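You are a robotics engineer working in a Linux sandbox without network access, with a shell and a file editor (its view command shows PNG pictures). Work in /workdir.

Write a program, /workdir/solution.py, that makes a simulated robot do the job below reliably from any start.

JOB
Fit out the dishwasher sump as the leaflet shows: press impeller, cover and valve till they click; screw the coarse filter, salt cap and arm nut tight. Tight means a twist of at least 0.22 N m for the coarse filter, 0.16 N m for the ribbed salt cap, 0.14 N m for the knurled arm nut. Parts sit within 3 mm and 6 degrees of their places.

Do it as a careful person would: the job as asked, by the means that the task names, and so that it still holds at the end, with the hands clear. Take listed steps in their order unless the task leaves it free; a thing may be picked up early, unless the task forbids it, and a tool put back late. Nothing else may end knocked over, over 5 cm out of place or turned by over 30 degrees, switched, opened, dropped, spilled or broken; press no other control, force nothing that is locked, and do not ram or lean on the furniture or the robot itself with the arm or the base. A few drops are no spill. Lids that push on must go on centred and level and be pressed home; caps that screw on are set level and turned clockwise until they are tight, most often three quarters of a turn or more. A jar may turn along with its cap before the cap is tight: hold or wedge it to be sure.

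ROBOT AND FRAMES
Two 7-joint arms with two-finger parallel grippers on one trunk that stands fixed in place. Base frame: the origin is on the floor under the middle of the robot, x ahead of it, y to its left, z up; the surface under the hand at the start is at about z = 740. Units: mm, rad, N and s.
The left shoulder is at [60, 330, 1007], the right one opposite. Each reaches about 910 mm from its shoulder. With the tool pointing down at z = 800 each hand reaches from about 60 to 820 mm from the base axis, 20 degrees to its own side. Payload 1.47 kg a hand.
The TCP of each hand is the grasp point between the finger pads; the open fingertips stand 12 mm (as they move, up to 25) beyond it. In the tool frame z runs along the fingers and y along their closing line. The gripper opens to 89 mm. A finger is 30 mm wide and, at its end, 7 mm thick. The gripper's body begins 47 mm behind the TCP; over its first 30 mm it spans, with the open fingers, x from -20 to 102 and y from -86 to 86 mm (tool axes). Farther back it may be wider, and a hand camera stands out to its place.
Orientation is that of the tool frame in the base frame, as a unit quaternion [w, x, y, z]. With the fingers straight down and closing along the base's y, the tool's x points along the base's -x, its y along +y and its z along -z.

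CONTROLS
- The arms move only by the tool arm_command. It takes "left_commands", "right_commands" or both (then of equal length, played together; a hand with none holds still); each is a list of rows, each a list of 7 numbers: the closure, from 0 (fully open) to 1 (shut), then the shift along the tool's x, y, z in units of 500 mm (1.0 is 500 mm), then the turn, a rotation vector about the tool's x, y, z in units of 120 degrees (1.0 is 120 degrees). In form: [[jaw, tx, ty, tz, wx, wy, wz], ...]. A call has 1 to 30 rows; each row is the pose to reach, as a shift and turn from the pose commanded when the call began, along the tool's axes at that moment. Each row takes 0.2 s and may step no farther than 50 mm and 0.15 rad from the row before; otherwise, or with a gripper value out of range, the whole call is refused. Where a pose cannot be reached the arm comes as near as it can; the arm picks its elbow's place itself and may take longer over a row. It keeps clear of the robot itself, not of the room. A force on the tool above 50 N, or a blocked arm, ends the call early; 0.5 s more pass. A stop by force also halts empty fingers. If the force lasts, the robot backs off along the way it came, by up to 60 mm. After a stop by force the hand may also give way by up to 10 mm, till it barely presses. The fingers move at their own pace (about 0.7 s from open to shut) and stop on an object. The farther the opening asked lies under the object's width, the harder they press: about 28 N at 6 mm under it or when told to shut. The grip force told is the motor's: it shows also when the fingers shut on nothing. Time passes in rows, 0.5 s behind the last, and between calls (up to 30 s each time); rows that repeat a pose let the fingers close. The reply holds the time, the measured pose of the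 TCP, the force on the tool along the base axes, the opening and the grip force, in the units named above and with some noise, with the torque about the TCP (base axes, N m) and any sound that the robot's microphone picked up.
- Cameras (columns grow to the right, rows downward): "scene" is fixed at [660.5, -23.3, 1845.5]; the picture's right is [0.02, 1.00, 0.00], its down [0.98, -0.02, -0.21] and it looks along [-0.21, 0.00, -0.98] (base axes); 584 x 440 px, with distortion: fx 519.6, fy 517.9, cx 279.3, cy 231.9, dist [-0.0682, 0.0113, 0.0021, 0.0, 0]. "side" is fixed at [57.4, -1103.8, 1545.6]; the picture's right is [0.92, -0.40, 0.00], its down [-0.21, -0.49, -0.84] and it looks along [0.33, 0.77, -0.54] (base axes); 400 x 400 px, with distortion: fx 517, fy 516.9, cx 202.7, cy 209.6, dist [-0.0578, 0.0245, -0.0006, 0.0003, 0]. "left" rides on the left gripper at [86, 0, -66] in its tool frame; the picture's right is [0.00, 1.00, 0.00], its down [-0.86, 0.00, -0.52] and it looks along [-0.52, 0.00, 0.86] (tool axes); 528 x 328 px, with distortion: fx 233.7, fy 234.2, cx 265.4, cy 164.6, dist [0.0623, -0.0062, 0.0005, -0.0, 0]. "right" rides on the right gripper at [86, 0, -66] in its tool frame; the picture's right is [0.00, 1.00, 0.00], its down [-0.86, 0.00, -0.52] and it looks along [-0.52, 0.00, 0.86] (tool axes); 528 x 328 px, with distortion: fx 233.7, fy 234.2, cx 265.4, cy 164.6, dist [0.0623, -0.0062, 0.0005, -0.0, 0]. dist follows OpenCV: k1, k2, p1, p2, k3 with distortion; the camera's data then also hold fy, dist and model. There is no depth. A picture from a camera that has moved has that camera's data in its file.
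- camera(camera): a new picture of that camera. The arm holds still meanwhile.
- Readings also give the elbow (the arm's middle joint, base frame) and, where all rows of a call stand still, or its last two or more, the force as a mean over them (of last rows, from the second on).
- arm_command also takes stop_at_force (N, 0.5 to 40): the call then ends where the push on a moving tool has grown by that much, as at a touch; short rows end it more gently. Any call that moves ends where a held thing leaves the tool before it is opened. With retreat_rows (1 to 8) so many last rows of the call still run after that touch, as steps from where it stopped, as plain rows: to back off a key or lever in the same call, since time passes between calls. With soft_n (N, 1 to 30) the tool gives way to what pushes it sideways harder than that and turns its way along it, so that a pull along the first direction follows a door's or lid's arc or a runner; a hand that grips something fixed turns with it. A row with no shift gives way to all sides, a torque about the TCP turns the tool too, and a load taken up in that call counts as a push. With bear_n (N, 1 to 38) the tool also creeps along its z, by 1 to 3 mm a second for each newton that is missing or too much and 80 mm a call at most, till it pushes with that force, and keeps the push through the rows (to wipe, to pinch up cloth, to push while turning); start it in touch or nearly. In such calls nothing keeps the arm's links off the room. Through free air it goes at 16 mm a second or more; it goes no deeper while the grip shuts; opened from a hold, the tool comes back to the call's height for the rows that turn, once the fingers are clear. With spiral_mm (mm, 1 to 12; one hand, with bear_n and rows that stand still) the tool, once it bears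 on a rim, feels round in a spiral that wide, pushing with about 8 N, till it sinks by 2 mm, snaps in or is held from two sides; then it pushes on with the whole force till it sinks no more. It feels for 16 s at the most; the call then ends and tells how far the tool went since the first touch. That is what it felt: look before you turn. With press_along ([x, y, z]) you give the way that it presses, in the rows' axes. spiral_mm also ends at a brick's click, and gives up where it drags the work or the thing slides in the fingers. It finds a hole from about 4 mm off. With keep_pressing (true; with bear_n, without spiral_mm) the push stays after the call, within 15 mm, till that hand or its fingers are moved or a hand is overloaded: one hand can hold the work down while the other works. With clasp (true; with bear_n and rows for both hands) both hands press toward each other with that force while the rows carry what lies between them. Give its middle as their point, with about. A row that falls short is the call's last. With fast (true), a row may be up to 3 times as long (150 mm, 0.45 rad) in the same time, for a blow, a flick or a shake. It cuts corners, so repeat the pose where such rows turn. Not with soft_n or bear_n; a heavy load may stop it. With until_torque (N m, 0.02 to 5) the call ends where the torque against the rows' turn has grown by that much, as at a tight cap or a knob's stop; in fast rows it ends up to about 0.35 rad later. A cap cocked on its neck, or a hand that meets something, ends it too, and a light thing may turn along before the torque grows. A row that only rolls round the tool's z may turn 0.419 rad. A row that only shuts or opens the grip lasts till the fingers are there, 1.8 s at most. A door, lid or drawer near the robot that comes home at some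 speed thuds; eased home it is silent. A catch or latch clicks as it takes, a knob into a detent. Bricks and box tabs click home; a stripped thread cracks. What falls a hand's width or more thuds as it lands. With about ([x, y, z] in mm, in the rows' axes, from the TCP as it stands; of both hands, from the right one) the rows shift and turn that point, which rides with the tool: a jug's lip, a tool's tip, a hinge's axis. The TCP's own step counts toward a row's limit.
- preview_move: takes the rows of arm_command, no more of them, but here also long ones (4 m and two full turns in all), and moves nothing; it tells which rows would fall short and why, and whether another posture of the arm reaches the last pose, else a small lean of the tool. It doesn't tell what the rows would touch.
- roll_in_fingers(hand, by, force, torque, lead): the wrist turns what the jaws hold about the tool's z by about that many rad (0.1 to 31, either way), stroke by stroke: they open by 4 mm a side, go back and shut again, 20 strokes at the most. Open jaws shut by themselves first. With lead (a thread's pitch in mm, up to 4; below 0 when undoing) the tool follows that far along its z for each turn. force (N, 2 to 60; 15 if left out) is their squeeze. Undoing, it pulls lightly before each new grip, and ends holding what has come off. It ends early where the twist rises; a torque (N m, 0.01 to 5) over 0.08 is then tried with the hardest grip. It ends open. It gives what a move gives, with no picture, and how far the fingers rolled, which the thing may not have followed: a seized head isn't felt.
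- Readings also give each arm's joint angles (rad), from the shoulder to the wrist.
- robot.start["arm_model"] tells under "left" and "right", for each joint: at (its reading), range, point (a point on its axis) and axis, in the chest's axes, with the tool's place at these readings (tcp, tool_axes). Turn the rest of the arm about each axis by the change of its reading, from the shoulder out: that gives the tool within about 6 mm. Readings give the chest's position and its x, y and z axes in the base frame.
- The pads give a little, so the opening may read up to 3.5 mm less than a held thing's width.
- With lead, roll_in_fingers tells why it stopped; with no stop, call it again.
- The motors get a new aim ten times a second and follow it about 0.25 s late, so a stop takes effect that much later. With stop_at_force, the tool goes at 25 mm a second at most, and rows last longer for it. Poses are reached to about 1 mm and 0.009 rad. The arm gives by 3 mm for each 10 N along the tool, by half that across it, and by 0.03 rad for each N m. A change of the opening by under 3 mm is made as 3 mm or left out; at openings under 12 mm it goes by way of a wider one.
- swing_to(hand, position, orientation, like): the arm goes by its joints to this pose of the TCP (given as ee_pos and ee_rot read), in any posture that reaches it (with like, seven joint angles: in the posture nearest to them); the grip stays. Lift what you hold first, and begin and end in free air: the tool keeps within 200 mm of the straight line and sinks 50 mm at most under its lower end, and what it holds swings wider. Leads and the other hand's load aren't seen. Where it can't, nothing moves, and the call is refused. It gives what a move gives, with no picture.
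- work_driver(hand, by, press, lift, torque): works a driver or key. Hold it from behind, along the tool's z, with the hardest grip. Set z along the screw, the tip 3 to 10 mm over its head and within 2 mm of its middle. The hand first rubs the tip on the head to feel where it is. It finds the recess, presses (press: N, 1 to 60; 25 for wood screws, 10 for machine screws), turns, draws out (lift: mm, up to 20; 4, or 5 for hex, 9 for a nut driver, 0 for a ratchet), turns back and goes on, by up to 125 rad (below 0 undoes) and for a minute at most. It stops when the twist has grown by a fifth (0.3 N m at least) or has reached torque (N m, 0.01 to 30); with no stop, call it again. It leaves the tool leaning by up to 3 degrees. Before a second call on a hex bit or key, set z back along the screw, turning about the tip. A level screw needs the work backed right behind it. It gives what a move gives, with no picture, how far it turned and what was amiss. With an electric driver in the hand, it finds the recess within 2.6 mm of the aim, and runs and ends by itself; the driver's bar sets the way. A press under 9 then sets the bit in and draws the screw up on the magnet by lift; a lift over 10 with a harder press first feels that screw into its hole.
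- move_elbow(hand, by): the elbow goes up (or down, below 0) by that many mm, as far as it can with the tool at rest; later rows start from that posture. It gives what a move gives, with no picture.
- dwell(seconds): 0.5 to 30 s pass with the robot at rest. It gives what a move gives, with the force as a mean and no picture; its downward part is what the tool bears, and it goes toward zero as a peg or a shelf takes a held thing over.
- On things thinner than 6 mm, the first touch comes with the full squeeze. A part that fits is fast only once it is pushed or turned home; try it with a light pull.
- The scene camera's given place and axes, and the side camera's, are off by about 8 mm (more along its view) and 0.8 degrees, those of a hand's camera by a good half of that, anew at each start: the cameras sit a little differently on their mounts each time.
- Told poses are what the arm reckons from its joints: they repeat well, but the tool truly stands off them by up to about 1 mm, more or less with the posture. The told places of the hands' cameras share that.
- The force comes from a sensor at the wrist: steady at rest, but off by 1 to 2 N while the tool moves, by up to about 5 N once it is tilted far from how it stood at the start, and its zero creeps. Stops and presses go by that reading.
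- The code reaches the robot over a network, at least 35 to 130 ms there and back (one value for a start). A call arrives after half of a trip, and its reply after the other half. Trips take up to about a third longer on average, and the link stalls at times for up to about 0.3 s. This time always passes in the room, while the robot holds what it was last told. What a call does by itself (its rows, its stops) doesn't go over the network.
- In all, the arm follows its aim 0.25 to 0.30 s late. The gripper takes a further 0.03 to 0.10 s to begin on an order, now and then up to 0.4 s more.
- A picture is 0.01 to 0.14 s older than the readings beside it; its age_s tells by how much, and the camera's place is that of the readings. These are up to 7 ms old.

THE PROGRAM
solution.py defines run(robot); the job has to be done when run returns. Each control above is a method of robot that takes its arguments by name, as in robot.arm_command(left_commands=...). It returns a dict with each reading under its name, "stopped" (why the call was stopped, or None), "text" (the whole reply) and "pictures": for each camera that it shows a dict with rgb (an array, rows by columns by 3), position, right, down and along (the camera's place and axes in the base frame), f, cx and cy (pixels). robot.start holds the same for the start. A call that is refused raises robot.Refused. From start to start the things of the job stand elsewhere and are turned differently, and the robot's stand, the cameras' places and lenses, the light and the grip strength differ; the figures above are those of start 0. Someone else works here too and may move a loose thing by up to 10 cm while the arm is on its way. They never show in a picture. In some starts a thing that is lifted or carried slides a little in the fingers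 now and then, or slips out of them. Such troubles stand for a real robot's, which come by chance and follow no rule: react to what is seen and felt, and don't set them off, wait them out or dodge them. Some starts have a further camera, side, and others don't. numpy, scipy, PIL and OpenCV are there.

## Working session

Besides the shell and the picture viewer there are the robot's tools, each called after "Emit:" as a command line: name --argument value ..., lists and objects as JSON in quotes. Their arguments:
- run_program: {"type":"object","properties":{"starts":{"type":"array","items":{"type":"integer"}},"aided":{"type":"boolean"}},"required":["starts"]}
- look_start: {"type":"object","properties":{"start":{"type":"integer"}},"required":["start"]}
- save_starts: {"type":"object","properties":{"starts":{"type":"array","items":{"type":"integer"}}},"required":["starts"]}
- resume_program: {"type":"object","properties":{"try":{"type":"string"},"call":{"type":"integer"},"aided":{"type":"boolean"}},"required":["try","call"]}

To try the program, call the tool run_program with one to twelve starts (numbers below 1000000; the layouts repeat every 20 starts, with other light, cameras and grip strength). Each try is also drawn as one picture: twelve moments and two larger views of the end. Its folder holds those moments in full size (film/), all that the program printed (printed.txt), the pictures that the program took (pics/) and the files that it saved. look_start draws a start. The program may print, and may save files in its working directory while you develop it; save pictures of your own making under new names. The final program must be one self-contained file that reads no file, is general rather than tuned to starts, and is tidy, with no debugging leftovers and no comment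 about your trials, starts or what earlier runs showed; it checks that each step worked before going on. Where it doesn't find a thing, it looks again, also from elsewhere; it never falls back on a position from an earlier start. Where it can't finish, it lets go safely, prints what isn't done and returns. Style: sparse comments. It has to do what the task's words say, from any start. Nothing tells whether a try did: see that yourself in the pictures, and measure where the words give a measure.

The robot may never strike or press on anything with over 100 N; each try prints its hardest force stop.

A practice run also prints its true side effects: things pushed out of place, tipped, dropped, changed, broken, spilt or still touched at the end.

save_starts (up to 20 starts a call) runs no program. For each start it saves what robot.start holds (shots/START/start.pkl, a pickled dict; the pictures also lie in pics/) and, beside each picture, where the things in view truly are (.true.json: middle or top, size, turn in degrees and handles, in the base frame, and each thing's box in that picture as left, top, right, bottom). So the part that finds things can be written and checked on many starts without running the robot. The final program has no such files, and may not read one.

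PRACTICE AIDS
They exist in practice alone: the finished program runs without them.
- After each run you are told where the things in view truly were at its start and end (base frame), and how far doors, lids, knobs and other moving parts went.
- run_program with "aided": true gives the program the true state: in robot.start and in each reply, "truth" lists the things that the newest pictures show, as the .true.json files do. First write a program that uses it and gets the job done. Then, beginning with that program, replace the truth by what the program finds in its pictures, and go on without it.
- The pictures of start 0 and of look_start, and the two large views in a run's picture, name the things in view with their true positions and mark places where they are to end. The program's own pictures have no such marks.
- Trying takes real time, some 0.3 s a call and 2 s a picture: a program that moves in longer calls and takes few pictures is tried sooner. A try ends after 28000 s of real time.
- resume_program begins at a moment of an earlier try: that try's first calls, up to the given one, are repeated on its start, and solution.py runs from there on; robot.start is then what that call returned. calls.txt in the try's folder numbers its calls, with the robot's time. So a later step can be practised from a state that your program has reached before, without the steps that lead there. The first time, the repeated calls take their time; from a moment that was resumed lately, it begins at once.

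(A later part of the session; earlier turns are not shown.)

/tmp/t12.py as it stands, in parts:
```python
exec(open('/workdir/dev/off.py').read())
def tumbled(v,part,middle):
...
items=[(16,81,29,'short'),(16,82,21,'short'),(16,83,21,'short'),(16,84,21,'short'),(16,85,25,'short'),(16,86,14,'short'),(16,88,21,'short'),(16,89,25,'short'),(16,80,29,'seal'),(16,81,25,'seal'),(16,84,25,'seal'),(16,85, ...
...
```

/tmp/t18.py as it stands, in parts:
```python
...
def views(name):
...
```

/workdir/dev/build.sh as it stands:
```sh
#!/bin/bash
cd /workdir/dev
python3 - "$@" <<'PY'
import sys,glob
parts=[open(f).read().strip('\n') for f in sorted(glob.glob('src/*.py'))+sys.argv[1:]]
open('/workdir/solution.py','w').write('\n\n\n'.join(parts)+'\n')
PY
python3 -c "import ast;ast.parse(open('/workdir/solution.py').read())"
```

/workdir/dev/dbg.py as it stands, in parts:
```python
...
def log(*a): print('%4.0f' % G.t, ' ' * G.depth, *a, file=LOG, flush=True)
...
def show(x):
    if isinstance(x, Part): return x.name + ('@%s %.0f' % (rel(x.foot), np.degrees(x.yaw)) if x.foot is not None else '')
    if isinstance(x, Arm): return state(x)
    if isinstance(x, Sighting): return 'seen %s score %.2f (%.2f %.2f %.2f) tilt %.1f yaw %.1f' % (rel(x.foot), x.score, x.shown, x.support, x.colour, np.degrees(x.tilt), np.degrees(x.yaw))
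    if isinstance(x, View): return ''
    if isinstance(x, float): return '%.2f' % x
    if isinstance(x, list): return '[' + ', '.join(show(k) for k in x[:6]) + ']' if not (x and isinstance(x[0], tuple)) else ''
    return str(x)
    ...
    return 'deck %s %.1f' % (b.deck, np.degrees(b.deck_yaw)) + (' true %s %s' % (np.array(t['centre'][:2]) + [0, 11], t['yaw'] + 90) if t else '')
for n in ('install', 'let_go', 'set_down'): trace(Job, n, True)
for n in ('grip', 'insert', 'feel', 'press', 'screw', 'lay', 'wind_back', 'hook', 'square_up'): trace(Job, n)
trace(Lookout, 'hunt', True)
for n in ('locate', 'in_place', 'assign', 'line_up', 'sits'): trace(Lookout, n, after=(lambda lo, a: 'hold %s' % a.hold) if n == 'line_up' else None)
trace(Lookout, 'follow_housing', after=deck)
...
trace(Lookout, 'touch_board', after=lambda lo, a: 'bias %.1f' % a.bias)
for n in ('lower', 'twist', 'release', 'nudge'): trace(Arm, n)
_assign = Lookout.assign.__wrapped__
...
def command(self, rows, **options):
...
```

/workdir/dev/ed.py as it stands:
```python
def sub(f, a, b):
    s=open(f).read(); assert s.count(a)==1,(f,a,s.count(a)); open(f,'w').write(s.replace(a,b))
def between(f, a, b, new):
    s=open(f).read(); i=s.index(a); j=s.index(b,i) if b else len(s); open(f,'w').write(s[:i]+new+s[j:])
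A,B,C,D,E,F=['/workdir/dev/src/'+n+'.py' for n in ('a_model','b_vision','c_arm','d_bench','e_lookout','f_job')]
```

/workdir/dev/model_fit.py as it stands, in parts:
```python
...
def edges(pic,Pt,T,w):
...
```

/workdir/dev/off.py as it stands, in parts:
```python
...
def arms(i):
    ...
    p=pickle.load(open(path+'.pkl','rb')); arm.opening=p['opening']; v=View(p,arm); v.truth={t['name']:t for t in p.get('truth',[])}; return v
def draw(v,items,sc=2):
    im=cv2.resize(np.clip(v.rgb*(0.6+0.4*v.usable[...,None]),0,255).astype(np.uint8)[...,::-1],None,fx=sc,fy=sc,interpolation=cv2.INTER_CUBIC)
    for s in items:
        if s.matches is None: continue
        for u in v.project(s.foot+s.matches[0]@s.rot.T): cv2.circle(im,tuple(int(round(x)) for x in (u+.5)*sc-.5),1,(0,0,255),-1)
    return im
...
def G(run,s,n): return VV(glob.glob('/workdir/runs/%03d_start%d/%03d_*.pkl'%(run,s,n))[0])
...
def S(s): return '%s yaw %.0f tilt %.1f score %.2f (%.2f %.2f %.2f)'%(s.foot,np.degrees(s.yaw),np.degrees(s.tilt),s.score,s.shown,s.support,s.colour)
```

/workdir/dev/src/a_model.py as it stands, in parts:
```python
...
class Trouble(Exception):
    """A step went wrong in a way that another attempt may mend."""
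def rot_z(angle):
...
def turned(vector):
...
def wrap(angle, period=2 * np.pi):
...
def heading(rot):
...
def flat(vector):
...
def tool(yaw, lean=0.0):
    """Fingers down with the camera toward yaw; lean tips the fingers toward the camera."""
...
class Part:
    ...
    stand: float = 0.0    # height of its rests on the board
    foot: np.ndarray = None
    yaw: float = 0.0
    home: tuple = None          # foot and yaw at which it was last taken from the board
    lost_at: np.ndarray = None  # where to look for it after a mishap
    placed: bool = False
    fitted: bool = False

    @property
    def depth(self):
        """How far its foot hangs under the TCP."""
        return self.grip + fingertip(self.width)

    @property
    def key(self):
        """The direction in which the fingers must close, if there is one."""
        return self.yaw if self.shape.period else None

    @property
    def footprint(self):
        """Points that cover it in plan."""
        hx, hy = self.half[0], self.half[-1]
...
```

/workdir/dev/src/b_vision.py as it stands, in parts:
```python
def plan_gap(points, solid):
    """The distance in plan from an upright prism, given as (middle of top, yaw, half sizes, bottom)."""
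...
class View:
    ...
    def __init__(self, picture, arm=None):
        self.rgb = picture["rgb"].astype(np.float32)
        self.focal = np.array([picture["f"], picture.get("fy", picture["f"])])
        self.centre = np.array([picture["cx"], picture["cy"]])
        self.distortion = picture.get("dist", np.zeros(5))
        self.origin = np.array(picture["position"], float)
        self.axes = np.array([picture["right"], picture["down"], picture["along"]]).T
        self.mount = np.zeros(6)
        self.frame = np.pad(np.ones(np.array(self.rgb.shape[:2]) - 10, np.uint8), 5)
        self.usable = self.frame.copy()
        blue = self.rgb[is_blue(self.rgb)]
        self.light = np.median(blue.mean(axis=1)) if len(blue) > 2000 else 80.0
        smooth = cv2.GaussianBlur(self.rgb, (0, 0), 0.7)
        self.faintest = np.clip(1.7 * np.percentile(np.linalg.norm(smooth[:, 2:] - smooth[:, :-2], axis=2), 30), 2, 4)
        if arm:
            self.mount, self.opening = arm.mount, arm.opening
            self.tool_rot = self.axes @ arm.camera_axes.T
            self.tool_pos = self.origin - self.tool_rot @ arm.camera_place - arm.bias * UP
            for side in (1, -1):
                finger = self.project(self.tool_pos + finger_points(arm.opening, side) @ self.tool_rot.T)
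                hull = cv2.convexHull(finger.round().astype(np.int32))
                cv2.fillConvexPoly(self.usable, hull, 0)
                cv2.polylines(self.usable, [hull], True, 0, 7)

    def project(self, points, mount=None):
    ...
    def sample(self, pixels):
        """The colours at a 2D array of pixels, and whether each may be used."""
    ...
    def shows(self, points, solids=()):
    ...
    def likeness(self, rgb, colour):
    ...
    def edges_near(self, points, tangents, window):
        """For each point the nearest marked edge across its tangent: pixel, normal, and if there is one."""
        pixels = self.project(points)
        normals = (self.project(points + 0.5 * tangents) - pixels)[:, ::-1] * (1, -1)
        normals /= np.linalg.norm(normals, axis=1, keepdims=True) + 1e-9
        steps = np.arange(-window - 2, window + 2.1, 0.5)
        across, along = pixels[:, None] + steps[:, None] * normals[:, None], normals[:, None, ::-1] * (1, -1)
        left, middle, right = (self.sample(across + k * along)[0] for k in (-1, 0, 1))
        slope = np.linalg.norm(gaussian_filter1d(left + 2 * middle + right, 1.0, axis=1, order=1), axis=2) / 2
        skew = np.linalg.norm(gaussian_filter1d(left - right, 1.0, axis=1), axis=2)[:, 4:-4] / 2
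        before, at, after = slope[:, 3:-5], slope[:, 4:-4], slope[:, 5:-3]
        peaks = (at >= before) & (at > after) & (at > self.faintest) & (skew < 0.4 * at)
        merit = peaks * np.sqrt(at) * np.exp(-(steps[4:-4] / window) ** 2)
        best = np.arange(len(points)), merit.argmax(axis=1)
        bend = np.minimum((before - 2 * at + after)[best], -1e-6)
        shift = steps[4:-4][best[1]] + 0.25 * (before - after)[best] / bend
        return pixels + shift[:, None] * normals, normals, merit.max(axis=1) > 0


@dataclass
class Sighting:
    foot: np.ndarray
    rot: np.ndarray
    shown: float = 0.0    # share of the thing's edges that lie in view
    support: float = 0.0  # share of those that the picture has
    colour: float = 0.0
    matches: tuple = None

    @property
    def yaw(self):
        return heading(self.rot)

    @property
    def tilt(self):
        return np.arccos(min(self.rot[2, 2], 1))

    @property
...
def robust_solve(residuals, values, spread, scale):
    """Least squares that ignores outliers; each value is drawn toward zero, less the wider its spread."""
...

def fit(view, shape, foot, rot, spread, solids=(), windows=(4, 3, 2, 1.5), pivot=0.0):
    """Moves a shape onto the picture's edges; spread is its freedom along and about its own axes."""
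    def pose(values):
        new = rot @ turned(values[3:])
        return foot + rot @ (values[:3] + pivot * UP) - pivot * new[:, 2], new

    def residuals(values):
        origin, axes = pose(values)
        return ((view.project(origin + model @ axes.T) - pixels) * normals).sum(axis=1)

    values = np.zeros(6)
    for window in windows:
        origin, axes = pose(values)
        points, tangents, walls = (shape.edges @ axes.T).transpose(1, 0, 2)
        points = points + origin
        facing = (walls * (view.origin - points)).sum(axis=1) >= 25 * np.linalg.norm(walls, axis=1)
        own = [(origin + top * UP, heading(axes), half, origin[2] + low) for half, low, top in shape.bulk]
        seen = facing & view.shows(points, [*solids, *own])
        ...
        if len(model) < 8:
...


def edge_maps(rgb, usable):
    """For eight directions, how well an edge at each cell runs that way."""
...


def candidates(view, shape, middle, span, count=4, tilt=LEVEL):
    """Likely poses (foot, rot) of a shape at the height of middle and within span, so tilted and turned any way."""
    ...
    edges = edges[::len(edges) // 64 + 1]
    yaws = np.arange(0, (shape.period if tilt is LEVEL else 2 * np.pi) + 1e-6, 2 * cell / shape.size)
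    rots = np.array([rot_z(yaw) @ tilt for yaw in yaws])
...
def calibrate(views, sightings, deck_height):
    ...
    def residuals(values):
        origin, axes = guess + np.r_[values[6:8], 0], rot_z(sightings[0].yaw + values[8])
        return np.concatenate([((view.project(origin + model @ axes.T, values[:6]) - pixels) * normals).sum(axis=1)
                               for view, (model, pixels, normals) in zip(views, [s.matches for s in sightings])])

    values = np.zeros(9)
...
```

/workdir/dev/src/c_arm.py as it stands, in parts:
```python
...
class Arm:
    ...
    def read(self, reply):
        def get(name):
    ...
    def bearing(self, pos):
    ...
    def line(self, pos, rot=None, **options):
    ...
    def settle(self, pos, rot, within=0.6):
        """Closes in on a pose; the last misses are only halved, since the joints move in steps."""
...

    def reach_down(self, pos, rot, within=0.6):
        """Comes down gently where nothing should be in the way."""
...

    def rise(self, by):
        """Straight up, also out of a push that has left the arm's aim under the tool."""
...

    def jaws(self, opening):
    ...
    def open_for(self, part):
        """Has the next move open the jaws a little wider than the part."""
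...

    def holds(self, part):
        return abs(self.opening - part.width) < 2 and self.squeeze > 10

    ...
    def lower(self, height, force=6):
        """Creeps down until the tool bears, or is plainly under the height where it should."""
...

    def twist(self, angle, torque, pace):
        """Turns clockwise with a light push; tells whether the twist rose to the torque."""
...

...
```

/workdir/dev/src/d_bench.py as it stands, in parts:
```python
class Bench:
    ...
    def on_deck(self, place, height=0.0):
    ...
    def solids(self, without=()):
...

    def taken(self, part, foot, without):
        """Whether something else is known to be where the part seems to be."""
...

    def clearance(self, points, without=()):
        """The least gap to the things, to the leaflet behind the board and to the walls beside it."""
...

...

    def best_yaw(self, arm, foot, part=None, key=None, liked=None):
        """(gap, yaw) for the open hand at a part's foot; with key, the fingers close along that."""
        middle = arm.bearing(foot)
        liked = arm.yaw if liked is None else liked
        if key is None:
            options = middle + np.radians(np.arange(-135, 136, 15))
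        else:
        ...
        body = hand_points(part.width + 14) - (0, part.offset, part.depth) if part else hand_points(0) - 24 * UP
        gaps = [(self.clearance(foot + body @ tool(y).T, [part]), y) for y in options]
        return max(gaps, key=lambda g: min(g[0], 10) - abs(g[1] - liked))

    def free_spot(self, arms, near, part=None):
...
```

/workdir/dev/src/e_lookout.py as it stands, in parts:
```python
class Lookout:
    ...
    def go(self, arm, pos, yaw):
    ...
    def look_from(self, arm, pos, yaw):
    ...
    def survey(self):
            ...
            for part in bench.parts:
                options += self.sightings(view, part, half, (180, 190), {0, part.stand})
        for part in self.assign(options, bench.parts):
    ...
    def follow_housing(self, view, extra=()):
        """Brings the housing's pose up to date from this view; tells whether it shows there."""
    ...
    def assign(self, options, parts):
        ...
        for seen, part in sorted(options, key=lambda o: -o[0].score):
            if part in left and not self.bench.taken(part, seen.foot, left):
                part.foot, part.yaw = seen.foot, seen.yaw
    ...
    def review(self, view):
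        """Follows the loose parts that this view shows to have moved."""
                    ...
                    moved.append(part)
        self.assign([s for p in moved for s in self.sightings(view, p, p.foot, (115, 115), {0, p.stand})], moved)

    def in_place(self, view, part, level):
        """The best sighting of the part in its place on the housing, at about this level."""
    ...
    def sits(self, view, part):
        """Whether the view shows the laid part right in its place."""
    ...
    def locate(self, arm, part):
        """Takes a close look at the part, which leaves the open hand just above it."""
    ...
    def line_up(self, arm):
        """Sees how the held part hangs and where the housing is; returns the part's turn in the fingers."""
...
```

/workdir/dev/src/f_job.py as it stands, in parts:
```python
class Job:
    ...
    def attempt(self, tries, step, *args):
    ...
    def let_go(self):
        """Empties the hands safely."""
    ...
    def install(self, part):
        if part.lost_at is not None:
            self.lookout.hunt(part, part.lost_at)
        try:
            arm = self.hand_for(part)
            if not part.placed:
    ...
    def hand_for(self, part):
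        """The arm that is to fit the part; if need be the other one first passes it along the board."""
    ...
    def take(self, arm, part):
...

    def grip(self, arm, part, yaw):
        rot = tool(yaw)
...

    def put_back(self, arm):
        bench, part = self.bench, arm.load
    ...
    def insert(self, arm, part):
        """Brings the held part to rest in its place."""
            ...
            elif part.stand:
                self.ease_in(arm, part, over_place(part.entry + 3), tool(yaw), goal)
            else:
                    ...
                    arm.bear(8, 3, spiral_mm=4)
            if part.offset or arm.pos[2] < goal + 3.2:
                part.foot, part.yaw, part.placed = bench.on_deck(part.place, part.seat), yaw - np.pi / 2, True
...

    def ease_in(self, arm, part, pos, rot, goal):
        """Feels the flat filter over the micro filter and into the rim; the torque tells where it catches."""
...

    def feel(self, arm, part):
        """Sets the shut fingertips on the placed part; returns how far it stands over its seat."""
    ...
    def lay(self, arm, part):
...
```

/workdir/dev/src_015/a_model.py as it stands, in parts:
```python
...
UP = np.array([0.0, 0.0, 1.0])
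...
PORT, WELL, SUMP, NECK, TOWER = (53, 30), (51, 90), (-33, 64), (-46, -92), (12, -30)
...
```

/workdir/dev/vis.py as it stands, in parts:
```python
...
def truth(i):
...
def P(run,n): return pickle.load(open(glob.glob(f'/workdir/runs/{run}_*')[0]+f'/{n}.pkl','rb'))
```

```bash
cd /workdir/dev; cat > /tmp/ed1.py <<'EOF'
exec(open('/workdir/dev/ed.py').read())
between(B,'def fit(view','def edge_maps','''def fit(views, shape, foot, rot, spread, solids=(), windows=(4, 3, 2, 1.5), pivot=0.0):
    """Moves a shape onto the edges in the views; spread is its freedom along and about its own axes."""
    def pose(values):
        new = rot @ turned(values[3:])
        return foot + rot @ (values[:3] + pivot * UP) - pivot * new[:, 2], new

    def residuals(values):
        return np.concatenate([view.misses(match, *pose(values)) for view, match in zip(views, matches)])

    values = np.zeros(6)
    for window in windows:
        matches, seen, facing = zip(*(view.match(shape, *pose(values), solids, window) for view in views))
        if sum(len(match[0]) for match in matches) < 8:
            return Sighting(*pose(values), sum(seen) / sum(facing))
        values = robust_solve(residuals, values, np.array(spread, float), window / 5)
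    colours = np.concatenate([view.colours(shape, *pose(values), solids) for view in views])
    return Sighting(*pose(values), sum(seen) / sum(facing), (np.abs(residuals(values)) < 0.8).sum() / sum(seen),
                    np.median(colours) if len(colours) else 0.0, matches)


''')
sub(B,'''        return pixels + shift[:, None] * normals, normals, merit.max(axis=1) > 0
''','''        return pixels + shift[:, None] * normals, normals, merit.max(axis=1) > 0

    def match(self, shape, foot, rot, solids, window):
        """Pairs a shape's edge points with the picture's; also counts those in view and those facing it."""
        points, tangents, walls = (shape.edges @ rot.T).transpose(1, 0, 2)
        points = points + foot
        facing = (walls * (self.origin - points)).sum(axis=1) >= 25 * np.linalg.norm(walls, axis=1)
        own = [(foot + top * UP, heading(rot), half, foot[2] + low) for half, low, top in shape.bulk]
        seen = facing & self.shows(points, [*solids, *own])
        pixels, normals, found = self.edges_near(points, tangents, window)
        return [a[seen & found] for a in (shape.edges[:, 0], pixels, normals)], seen.sum(), facing.sum()

    def misses(self, match, foot, rot, mount=None):
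        model, pixels, normals = match
        return ((self.project(foot + model @ rot.T, mount) - pixels) * normals).sum(axis=1)

    def colours(self, shape, foot, rot, solids):
        patch = foot + shape.patch @ rot.T
        return self.likeness(self.sample(self.project(patch)[None])[0][0], shape.colour)[self.shows(patch, solids)]
''')
sub(B,'''        return np.concatenate([((view.project(origin + model @ axes.T, values[:6]) - pixels) * normals).sum(axis=1)
                               for view, (model, pixels, normals) in zip(views, [s.matches for s in sightings])])
''','''        return np.concatenate([v.misses(s.matches[0], origin, axes, values[:6]) for v, s in zip(views, sightings)])
''')
sub(B,'''        smooth = cv2.GaussianBlur(self.rgb, (0, 0), 0.7)
        self.faintest = np.clip(1.7 * np.percentile(np.linalg.norm(smooth[:, 2:] - smooth[:, :-2], axis=2), 30), 2, 4)
''','''        smooth = cv2.GaussianBlur(self.rgb, (0, 0), 0.7)
        self.faintest = np.clip(1.7 * np.percentile(np.linalg.norm(smooth[:, 2:] - smooth[:, :-2], axis=2), 30), 2, 4)
''')
import re
for f in (B,E):
    s=open(f).read(); s=re.sub(r'(?<![\w ]def )(?<![\w.])fit\((view|v), ',r'fit([\1], ',s); open(f,'w').write(s)
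s=open('/workdir/dev/off.py').read().replace('s.matches[0]@s.rot.T','s.matches[k][0]@s.rot.T').replace('def draw(v,items,sc=2)','def draw(v,items,sc=2,k=0)'); open('/workdir/dev/off.py','w').write(s)
EOF
python3 /tmp/ed1.py; grep -n "fit(" src/*.py | cut -c1-150
cat > /tmp/t13.py <<'EOF'
exec(open('/workdir/dev/off.py').read())
exec(open('/tmp/t12.py').read().split('items=')[1].split('if __name')[0].join(['items=','']))
def poses(views,part,middle):
    b=views[0].bench; shape=part.shape; out=[]; solids=b.solids([part])
    body=np.vstack([part.footprint,part.footprint+part.height*UP])
    for v,axis,angle,level in product(views,LEVEL[:1+bool(shape.period)],(0,0.2,0.45),(0,50,75,110)):
        tilt=turned(axis*angle) if angle else LEVEL; z=(body@tilt.T)[:,2]
        for foot,rot in candidates(v,shape,np.r_[middle[:2],b.floor+level-z.min()],(150,150),2,tilt):
            out.append(fit([v],shape,foot,rot,(4,4,12,0.15,0.15,shape.spin),solids,(6,4,3,2)))
    out=sorted([s for s in out if s.tilt<0.7],key=lambda s:-s.score)[:12]
    return sorted([fit(views,shape,s.foot,s.rot,(4,4,8,0.2,0.2,shape.spin),solids,(8,6,5,4,3,2,1.5)) for s in out],key=lambda s:-s.score)
if __name__=='__main__':
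  for r,s,n0,k in items:
        vs=[G(r,s,n) for n in (n0+1,n0+2)]; v=vs[1]; p=v.P[k]; t=v.truth.get(p.name)
        c=np.array(t['centre']); t0=time.time(); o=poses(vs,p,c+[20,-15,0])
        cen=lambda q:q.foot+q.rot[:,2]*p.height/2
        far=[q.score for q in o if np.linalg.norm(cen(q)-c)>20]
        print(s,k,'true tilt',t['tilt'],'z%.0f'%(c[2]-762),'| err',np.round(cen(o[0])-c,1),'tilt %.0f score %.2f (%.2f %.2f %.2f) false %.2f %.0fs'%(np.degrees(o[0].tilt),o[0].score,o[0].shown,o[0].support,o[0].colour,max(far+[0]),time.time()-t0),flush=True)
EOF
python3 /tmp/t13.py | sed 's/  */ /g; s/\[ /[/g; s/ \]/]/g'
```

```text
src/b_vision.py:162:def fit(views, shape, foot, rot, spread, solids=(), windows=(4, 3, 2, 1.5), pivot=0.0):
src/b_vision.py:256:    sightings = [fit([view], shape, foot, rot, spread, solids, windows)
src/e_lookout.py:74:                sightings = [fit([v], HOUSING, bench.deck, rot_z(yaw), (2, 2, 1, 0.003, 0.003, 0.01), bench.solids(),
src/e_lookout.py:105:            return fit([view], shape, foot, rot_z(yaw), spread, bench.solids() + list(extra), windows)
src/e_lookout.py:136:                seen = fit([view], part.shape, part.foot, rot_z(part.yaw), (3, 3, 3, 0, 0, part.shape.spin),
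src/e_lookout.py:147:        return max((fit([view], shape, foot, rot_z(bench.deck_yaw + turn), spread, solids)
src/e_lookout.py:204:                level = fit([view], part.shape, foot, seen.rot, (3, 3, 0, 0, 0, spin), solids)
src/e_lookout.py:216:        loose = fit([view], part.shape, foot, rot, (1.5, 3, 4, 0.1, 0.03, spin), (), windows, part.grip)
src/e_lookout.py:217:        tight, *slid = (fit([view], part.shape, foot + slide * UP, rot, (1, 2 if part.offset else 0, 3, 0, 0, spin), (),
81 short true tilt 18 z44 | err [0. -0.9 -0.3] tilt 18 score 0.90 (0.86 0.90 0.82) false 0.70 5s
82 short true tilt 4 z13 | err [-0.1 0.9 -0.] tilt 5 score 0.96 (1.00 0.96 0.92) false 0.62 5s
83 short true tilt 4 z13 | err [0.4 0.6 -0.2] tilt 4 score 0.97 (0.99 0.97 0.70) false 0.61 5s
84 short true tilt 9 z11 | err [-0.4 -0.9 -0.1] tilt 8 score 0.98 (0.93 0.98 0.89) false 0.41 5s
85 short true tilt 18 z40 | err [-0.4 -0. 0.] tilt 20 score 0.98 (0.96 0.98 0.74) false 0.41 6s
86 short true tilt 7 z9 | err [-1.2 -0.7 0.4] tilt 8 score 0.91 (0.97 0.91 0.93) false 0.43 6s
88 short true tilt 16 z41 | err [0.3 0.2 -0.3] tilt 17 score 0.88 (0.90 0.88 0.80) false 0.55 5s
89 short true tilt 5 z10 | err [-1. -0.6 0.5] tilt 2 score 0.90 (0.92 0.90 0.91) false 0.38 5s
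80 seal true tilt 27 z64 | err [-0.9 -0.7 0.4] tilt 28 score 0.88 (0.70 0.88 0.89) false 0.14 7s
81 seal true tilt 27 z65 | err [0.8 -0.4 -0.6] tilt 29 score 0.75 (0.67 0.75 0.83) false 0.00 7s
84 seal true tilt 29 z66 | err [-0.7 -1.3 -3.] tilt 27 score 0.71 (0.68 0.71 0.72) false 0.12 7s
85 seal true tilt 18 z64 | err [0.4 0.6 -0.8] tilt 22 score 0.89 (0.66 0.89 0.93) false 0.17 7s
86 seal true tilt 26 z64 | err [-0.6 -1.1 0.5] tilt 28 score 0.77 (0.71 0.77 0.86) false 0.08 7s
87 seal true tilt 27 z64 | err [-0.3 -1.1 1.2] tilt 28 score 0.85 (0.72 0.85 0.81) false 0.20 6s
86 bearing true tilt 25 z109 | err [-0.2 -0.9 0.8] tilt 29 score 0.71 (0.74 0.71 0.79) false 0.35 3s
83 check true tilt 53 z58 | err [0.6 8.4 -1.] tilt 14 score 0.39 (0.85 0.43 0.52) false 0.24 3s
80 ribbed true tilt 13 z82 | err [-0.2 -0.5 0.8] tilt 15 score 0.88 (0.92 0.88 0.96) false 0.00 6s
88 ribbed true tilt 5 z12 | err [0.4 0.4 0.1] tilt 6 score 0.84 (1.00 0.84 0.91) false 0.28 6s
```

```bash
cd /workdir/dev; grep -n "def " src/b_vision.py src/e_lookout.py | cut -c1-140
```

```text
src/b_vision.py:1:def plan_gap(points, solid):
src/b_vision.py:10:def chroma(rgb):
src/b_vision.py:15:def is_blue(rgb):
src/b_vision.py:20:def perforated(rgb, region):
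src/b_vision.py:29:    def __init__(self, picture, arm=None):
src/b_vision.py:53:    def project(self, points, mount=None):
src/b_vision.py:64:    def sample(self, pixels):
src/b_vision.py:70:    def plan(self, xs, ys, height):
src/b_vision.py:74:    def shows(self, points, solids=()):
src/b_vision.py:86:    def likeness(self, rgb, colour):
src/b_vision.py:91:    def edges_near(self, points, tangents, window):
src/b_vision.py:109:    def match(self, shape, foot, rot, solids, window):
src/b_vision.py:119:    def misses(self, match, foot, rot, mount=None):
src/b_vision.py:123:    def colours(self, shape, foot, rot, solids):
src/b_vision.py:138:    def yaw(self):
src/b_vision.py:142:    def tilt(self):
src/b_vision.py:146:    def score(self):
src/b_vision.py:150:def robust_solve(residuals, values, spread, scale):
src/b_vision.py:162:def fit(views, shape, foot, rot, spread, solids=(), windows=(4, 3, 2, 1.5), pivot=0.0):
src/b_vision.py:164:    def pose(values):
src/b_vision.py:168:    def residuals(values):
src/b_vision.py:182:def edge_maps(rgb, usable):
src/b_vision.py:190:def candidates(view, shape, middle, span, count=4, tilt=LEVEL):
src/b_vision.py:222:def calibrate(views, sightings, deck_height):
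src/b_vision.py:226:    def residuals(values):
src/b_vision.py:236:def find_board(views):
src/b_vision.py:254:def search(view, shape, middle, span, spread, solids=(), windows=(4, 3, 2, 1.5), known=()):
src/e_lookout.py:4:    def __init__(self, robot, arms, bench):
src/e_lookout.py:7:    def park(self, arm):
src/e_lookout.py:13:    def go(self, arm, pos, yaw):
src/e_lookout.py:17:    def look_from(self, arm, pos, yaw):
src/e_lookout.py:22:    def find_bench(self):
src/e_lookout.py:36:    def survey(self):
src/e_lookout.py:55:    def calibrate(self, arm):
src/e_lookout.py:81:    def touch_board(self, arm):
src/e_lookout.py:97:    def follow_housing(self, view, extra=()):
src/e_lookout.py:102:        def trial(foot, yaw, freedom, windows):
src/e_lookout.py:116:    def sightings(self, view, part, middle, span, levels):
src/e_lookout.py:122:    def assign(self, options, parts):
src/e_lookout.py:131:    def review(self, view):
src/e_lookout.py:142:    def in_place(self, view, part, level):
src/e_lookout.py:150:    def sits(self, view, part):
src/e_lookout.py:164:    def hunt(self, part, near):
src/e_lookout.py:187:    def locate(self, arm, part):
src/e_lookout.py:211:    def line_up(self, arm):
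```

```bash
cd /workdir/dev; cat > /tmp/ed2.py <<'EOF'
exec(open('/workdir/dev/ed.py').read())
sub(B,"(shape.period if tilt is LEVEL else 2 * np.pi)","(shape.period if tilt[2, 2] == 1 else 2 * np.pi)")
sub(B,'''    @property
    def score(self):''','''    @property
    def downhill(self):
        return np.arctan2(self.rot[1, 2], self.rot[0, 2])

    @property
    def score(self):''')
between(E,'    def hunt(self','    def locate(self','''    def poses(self, views, part, middle):
        """Likely poses of a part that may lie on something or lean on it, the best first."""
        bench, shape, solids, guesses = self.bench, part.shape, self.bench.solids([part]), []
        for view, axis, angle, level in product(views, LEVEL[:1 + bool(shape.period)], (0, 0.2, 0.45), (0, 50, 75, 110)):
            tilt = turned(axis * angle)
            height = bench.floor + level - (part.footprint @ tilt.T)[:, 2].min()
            guesses += [fit([view], shape, foot, rot, (4, 4, 12, 0.15, 0.15, shape.spin), solids, (6, 4, 3, 2))
                        for foot, rot in candidates(view, shape, np.r_[middle[:2], height], (170, 170), 2, tilt)]
        guesses = sorted((s for s in guesses if not bench.mistaken(part, s.foot)), key=lambda s: -s.score)
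        sightings = [fit(views, shape, s.foot, s.rot, (4, 4, 8, 0.2, 0.2, shape.spin), solids, (8, 6, 5, 4, 3, 2, 1.5))
                     for s in guesses[:14]]
        return sorted((s for s in sightings if s.score > 0.5 and s.tilt < 0.7), key=lambda s: -s.score)

    def hunt(self, part, near):
        """Looks for a part around near, then all over the board; returns its sighting if it lies askew."""
        bench, part.placed = self.bench, False
        stations = [near] + [bench.board + rot_z(bench.board_yaw) @ [x, y, 0] for x in (-70, 70) for y in (0, -280, 280)]
        for _ in range(len(stations)):
            middle, views, part.foot = stations.pop(0), [], None
            arm = min(self.arms, key=lambda a: flat(middle - a.shoulder))
            pos, arm.jaw = np.r_[middle[:2], bench.floor + 190], 0.0
            for turn in (1.2, -1.2):
                views.append(self.look_from(arm, pos, arm.bearing(pos) + arm.sign * turn))
                self.review(views[-1])
                if flat(middle - bench.deck) < 200 and self.follow_housing(views[-1]) and self.landed(views[-1], part):
                    return None
            for seen in self.poses(views, part, middle)[:1]:
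                part.foot, part.yaw = seen.foot, seen.yaw
                if flat(seen.foot - middle) > 80:
                    stations.insert(0, seen.foot)
                elif seen.tilt > 0.07:
                    return seen
                else:
                    with suppress(Trouble):
                        return self.locate(arm, part)
        part.foot = None
        raise Trouble(f"the {part.name} is not to be seen")

    def landed(self, view, part):
        """Whether a lost part has ended up in its place; the flat filter has to be felt for that."""
        seen = self.in_place(view, part, min(part.rest, part.seat + 7))
        if not part.stand and (self.sits(view, part) if part.fit == "lay" else seen.score > 0.6):
            part.foot, part.yaw, part.placed = seen.foot, seen.yaw, True
        return part.placed

''')
between(D,'    def taken(self','    def clearance(','''    def taken(self, foot, part, without):
        """Whether something else is known to stand on the board where the part seems to be."""
        return any(plan_gap(foot, s) < min(part.half) / 2 and s[3] < self.floor + 30 for s in self.solids(without))

    def mistaken(self, part, foot):
        """Whether another part of about its size is known to be where the part seems to be."""
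        return any(np.linalg.norm(p.foot + (p.height - part.height) * UP - foot) < 12
                   for p in self.parts if p.foot is not None and abs(p.shape.size - part.shape.size) < 6)

''')
sub(E,"self.bench.taken(part, seen.foot, left)","self.bench.taken(seen.foot, part, left)")
sub(E,'''    def sightings(self, view, part, middle, span, levels):
        """Likely places of the part around middle, at these heights over the board."""
        return [(seen, part) for level in levels
''','''    def sightings(self, view, part, middle, span):
        """Likely places of the part on the board around middle."""
        return [(seen, part) for level in {0, part.stand}
''')
sub(E,"half, (180, 190), {0, part.stand})","half, (180, 190))")
sub(E,"(115, 115), {0, p.stand})","(115, 115))")
sub(D,'''    def best_yaw(self, arm, foot, part=None, key=None, liked=None):''','''    def best_yaw(self, arm, foot, part=None, key=None, tilt=LEVEL):''')
sub(D,'''        liked = arm.yaw if liked is None else liked
''','')
sub(D,'''        gaps = [(self.clearance(foot + body @ tool(y).T, [part]), y) for y in options]
        return max(gaps, key=lambda g: min(g[0], 10) - abs(g[1] - liked))
''','''        gaps = [(self.clearance(foot + body @ (tilt @ tool(y)).T, [part]), y) for y in options]
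        return max(gaps, key=lambda g: min(g[0], 10) - abs(g[1] - arm.yaw) + 10 * tilt[2] @ tool(g[1])[:, 0])
''')
between(C,'    def reach_down(','    def rise(','''    def reach_down(self, pos, rot, within=0.6, slack=1.5):
        """Comes down gently where nothing should be in the way, or at most slack before the end."""
        if self.line(pos, rot, stop_at_force=7) or self.pos[2] < pos[2] + 1.5:
            self.settle(pos, rot, within)
        elif self.pos[2] > pos[2] + slack:
            self.rise(20)
            raise Trouble(f"the {self.side} hand met something")

''')
sub(C,'''    def twist(self''','''    def wiggle(self, size, force):
        """Shifts and turns a little to all sides while it pushes down."""
        phase = np.r_[np.linspace(0, 2 * np.pi, 25)[1:], 0, 0]
        self.command([[self.jaw, size * np.sin(3 * t) / 500, size * np.sin(4 * t) / 500, 0, 0, 0, 0.014 * np.sin(2 * t)]
                      for t in phase], bear_n=force)

    def twist(self''')
sub(F,'''        if part.lost_at is not None:
            self.lookout.hunt(part, part.lost_at)
        try:
''','''        askew = None if part.lost_at is None else self.lookout.hunt(part, part.lost_at)
        try:
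            if askew:
                self.set_right(part, askew)
''')
between(F,'    def grip(self','    def put_back(','''    def grip(self, arm, part, yaw, tilt=LEVEL):
        rot, level = tilt @ tool(yaw), tilt is LEVEL
        offset = part.offset if rot[2, 1] < 0.01 else -part.offset
        pos = part.foot - rot @ [0, offset, part.depth]
        above = pos - (part.height - part.grip + 6) * rot[:, 2]
        arm.open_for(part)
        if abs(yaw - arm.yaw) > 0.15 or flat(pos - arm.pos) > 30:
            self.lookout.go(arm, np.r_[above[:2], max(arm.pos[2], above[2] + 10)], yaw)
        arm.reach_down(above, rot, 0.8)
        arm.reach_down(pos, rot, 0.5, 1.5 if level else 4)
        arm.jaws(0)
        if not arm.holds(part, 2 if level else 5):
            arm.jaws(part.width + 14)
            raise Trouble(f"the fingers missed the {part.name}")
        arm.load, arm.hold = part, arm.rot.T @ (part.foot - arm.pos)
        arm.hold[1] = offset
        if level and -3 < part.foot[2] - self.bench.floor < part.stand + 3:
            part.home = part.foot, part.yaw

    def set_right(self, part, seen):
        """Takes a part that lies askew, with the hand leaning to match, and lays it on the board."""
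        arm = min(self.arms, key=lambda a: flat(part.foot - a.shoulder))
        tilt = turned(rot_z(seen.downhill) @ [0, seen.tilt, 0])
        key = part.key if part.shape.period else seen.downhill + (0 if part.offset else np.pi / 2)
        self.grip(arm, part, self.bench.best_yaw(arm, part.foot, part, key, tilt)[1], tilt)
        if not arm.line(arm.pos + 30 * UP, stop_at_force=15):
            arm.load = None
            arm.jaws(part.width + 14)
            raise Trouble(f"the {part.name} does not come free")
        self.put_back(arm)

''')
sub(C,'''    def holds(self, part):
        return abs(self.opening - part.width) < 2 and''','''    def holds(self, part, within=2):
        return abs(self.opening - part.width) < within and''')
between(F,'    def ease_in(self','    def feel(','''    def ease_in(self, arm, pos, rot, goal):
        """Works the flat filter down over the micro filter and into its rim."""
        arm.settle(pos - rot_z(arm.bearing(pos)) @ [0.6, 0, 0], rot)
        arm.lower(goal, 5)
        for size in (1.2, 1.8, 2.4, 2.4):
            if arm.pos[2] > goal + 0.8:
                arm.wiggle(size, 5)

''')
sub(F,"self.ease_in(arm, part, over_place","self.ease_in(arm, over_place")
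sub(F,"arm.pos[2] < goal + 3.2:","arm.pos[2] < goal + (1.2 if part.stand else 3.2):")
s=open('/workdir/dev/dbg.py').read()
s=s.replace("for n in ('install', 'let_go', 'set_down')","for n in ('install', 'let_go', 'set_down', 'set_right')").replace("'line_up', 'sits')","'line_up', 'sits', 'poses')").replace("'release', 'nudge')","'release', 'nudge', 'wiggle')").replace("x[:6]","x[:2]")
s=s.replace("    if isinstance(x, float)","    if isinstance(x, np.ndarray) and x.ndim > 1: return ''\n    if isinstance(x, float)")
open('/workdir/dev/dbg.py','w').write(s)
EOF
python3 /tmp/ed2.py; grep -n "liked\|best_yaw(" src/*.py | grep -v "def " | cut -c1-170
cat > /tmp/x5.py <<'EOF'
import os
def run(robot):
    rng = np.random.default_rng(int.from_bytes(os.urandom(4), 'little'))
    G.job = job = Job(robot); b, lo = job.bench, job.lookout
    P = {p.name.split()[-1] if p.name.startswith('pump') else p.name.split()[0]: p for p in b.parts}
    job.attempt(3, lo.survey)
    job.attempt(3, job.install, P['micro'])
    p = P['flat']; G.step = p.name
    try:
        a = job.hand_for(p); job.take(a, p)
        yaw = b.best_yaw(a, b.on_deck(SUMP), p, b.deck_yaw)[1]
        for k in range(6):
            lo.go(a, b.on_deck(SUMP, 34) - tool(yaw) @ a.hold, yaw)
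            skew = lo.line_up(a); yaw += wrap(b.deck_yaw + np.pi / 2 - skew - yaw, np.pi)
            an = rng.uniform(0, 7); e = np.array([np.cos(an), np.sin(an), 0]) * rng.uniform(0.7, 2.0) * (k > 0); ey = rng.normal(0, 0.009) * (k > 0)
            force = (4, 8)[k % 2]
            pos = b.on_deck(SUMP, 15) - tool(yaw) @ a.hold; goal = pos[2] - 15
            a.settle(pos + e - rot_z(a.bearing(pos)) @ [0.6, 0, 0], tool(yaw + ey))
            e = a.pos - pos; ey = a.yaw - yaw
            a.lower(goal, 5); res = [a.pos[2] - goal]
            for size in (1.2, 1.8, 2.4, 2.4):
                if a.pos[2] > goal + 0.8:
                    a.wiggle(size, force); res.append(a.pos[2] - goal)
            log('TRIAL', k, 'F', force, e[:2], 'yaw %.1f' % np.degrees(ey), 'skew %.1f' % np.degrees(skew), '->', np.array(res), 'F', a.force)
            a.rise(20)
        job.insert(a, p); job.lay(a, p); p.fitted = True
    except Trouble as t:
        log('TROUBLE', t); job.let_go()
    for n in ('seal', 'short'):
        p = P[n]; G.step = p.name
        try:
            a = job.hand_for(p); job.take(a, p)
            yaw = b.best_yaw(a, b.on_deck(p.place, p.rest), p, b.deck_yaw if n == 'short' else None)[1]
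            G.drop = int(rng.integers(6, 24)); log('PLAN', G.drop)
            try:
                lo.go(a, b.on_deck(p.place, p.entry + 22) - tool(yaw) @ a.hold, yaw)
                if G.drop is not None: G.drop = 0; a.line(a.pos)
            except Trouble as t: log('TROUBLE', t)
            G.drop = None; a.load = None; p.lost_at = a.pos
        except Trouble as t:
            log('TROUBLE', t); job.let_go()
        def recover():
            askew = lo.hunt(p, p.lost_at)
            if askew: job.set_right(p, askew)
            if not p.placed: lo.locate(job.hand_for(p), p)
        log('RECOVERED', n, job.attempt(3, recover))
EOF
./build.sh dbg.py /tmp/x5.py
cat > /tmp/t14.py <<'EOF'
exec(open('/workdir/dev/off.py').read())
exec(open('/tmp/t12.py').read().split('items=')[1].split('if __name')[0].join(['items=','']))
A=arms(0)
for r,s,n0,k in items[::3]:
    vs=[G(r,s,n) for n in (n0+1,n0+2)]; v=vs[1]; p=v.P[k]; t=v.truth.get(p.name); p.foot=None
    c=np.array(t['centre']); t0=time.time(); o=v.lo.poses(vs,p,c+[20,-15,0])
    if not o: print(s,k,'none'); continue
    seen=o[0]; p.foot,p.yaw=seen.foot,seen.yaw
    arm=min(A.values(),key=lambda a: flat(p.foot-a.shoulder))
    tilt=turned(rot_z(seen.downhill)@[0,seen.tilt,0]); key=p.key if p.shape.period else seen.downhill+(0 if p.offset else np.pi/2)
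    g,y=v.bench.best_yaw(arm,p.foot,p,key,tilt); rot=tilt@tool(y)
    print(s,k,t['tilt'],S(seen),'gap %.1f yaw %.2f'%(g,y),'axis err',np.round(rot[:,2]+seen.rot[:,2],3),'tool x,y up',rot[2,:2],'%.0fs'%(time.time()-t0))
EOF
python3 /tmp/t14.py
```

```text
src/d_bench.py:116:            if all(self.reaches(a, spot + 130 * UP) and self.best_yaw(a, spot, part, key)[0] > 8 for a in arms):
src/e_lookout.py:86:        self.review(self.look_from(arm, spot + 110 * UP, bench.best_yaw(arm, spot)[1]))
src/e_lookout.py:88:        self.go(arm, spot + (fingertip(0) + 14) * UP, bench.best_yaw(arm, spot)[1])
src/e_lookout.py:215:            view = self.look_from(arm, aim + (part.height + 70) * UP, bench.best_yaw(arm, aim, part, part.key)[1])
src/f_job.py:61:        self.grip(arm, part, self.bench.best_yaw(arm, part.foot, part, part.key)[1])
src/f_job.py:87:        self.grip(arm, part, self.bench.best_yaw(arm, part.foot, part, key, tilt)[1], tilt)
src/f_job.py:103:        yaw = self.bench.best_yaw(arm, spot, part, key if part.shape.period else None)[1]
src/f_job.py:118:            yaw = bench.best_yaw(arm, seat, part, bench.deck_yaw if keyed else None)[1]
src/f_job.py:173:        pos, yaw = top + fingertip(0) * UP, self.bench.best_yaw(arm, top)[1]
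src/f_job.py:249:            yaw = bench.best_yaw(arm, part.foot, part, bench.deck_yaw)[1]
src/f_job.py:259:            self.grip(arm, part, bench.best_yaw(arm, part.foot, part, part.yaw)[1])
81 short 18 [ 601.13 -183.77  798.73] yaw 13 tilt 17.6 score 0.87 (0.86 0.87 0.82) gap 10.0 yaw 1.79 axis err [0. 0. 0.] tool x,y up [0.29 0.09] 6s
84 short 9 [ 626.22 -384.53  766.01] yaw 144 tilt 7.6 score 0.98 (0.93 0.98 0.89) gap 7.6 yaw 0.94 axis err [ 0. -0.  0.] tool x,y up [-0.02  0.13] 5s
88 short 16 [ 548.48 -250.87  795.93] yaw 13 tilt 16.6 score 0.88 (0.90 0.88 0.80) gap 13.8 yaw 1.79 axis err [ 0. -0.  0.] tool x,y up [0.27 0.09] 6s
81 seal 27 [ 541.61 -106.85  824.68] yaw -107 tilt 29.3 score 0.75 (0.67 0.75 0.83) gap -3.4 yaw -2.09 axis err [ 0. -0.  0.] tool x,y up [ 0.   -0.49] 8s
86 seal 26 [ 490.37 -207.29  824.77] yaw -100 tilt 28.1 score 0.77 (0.71 0.77 0.86) gap -3.4 yaw -1.75 axis err [0. 0. 0.] tool x,y up [ 0.   -0.47] 8s
83 check none
```

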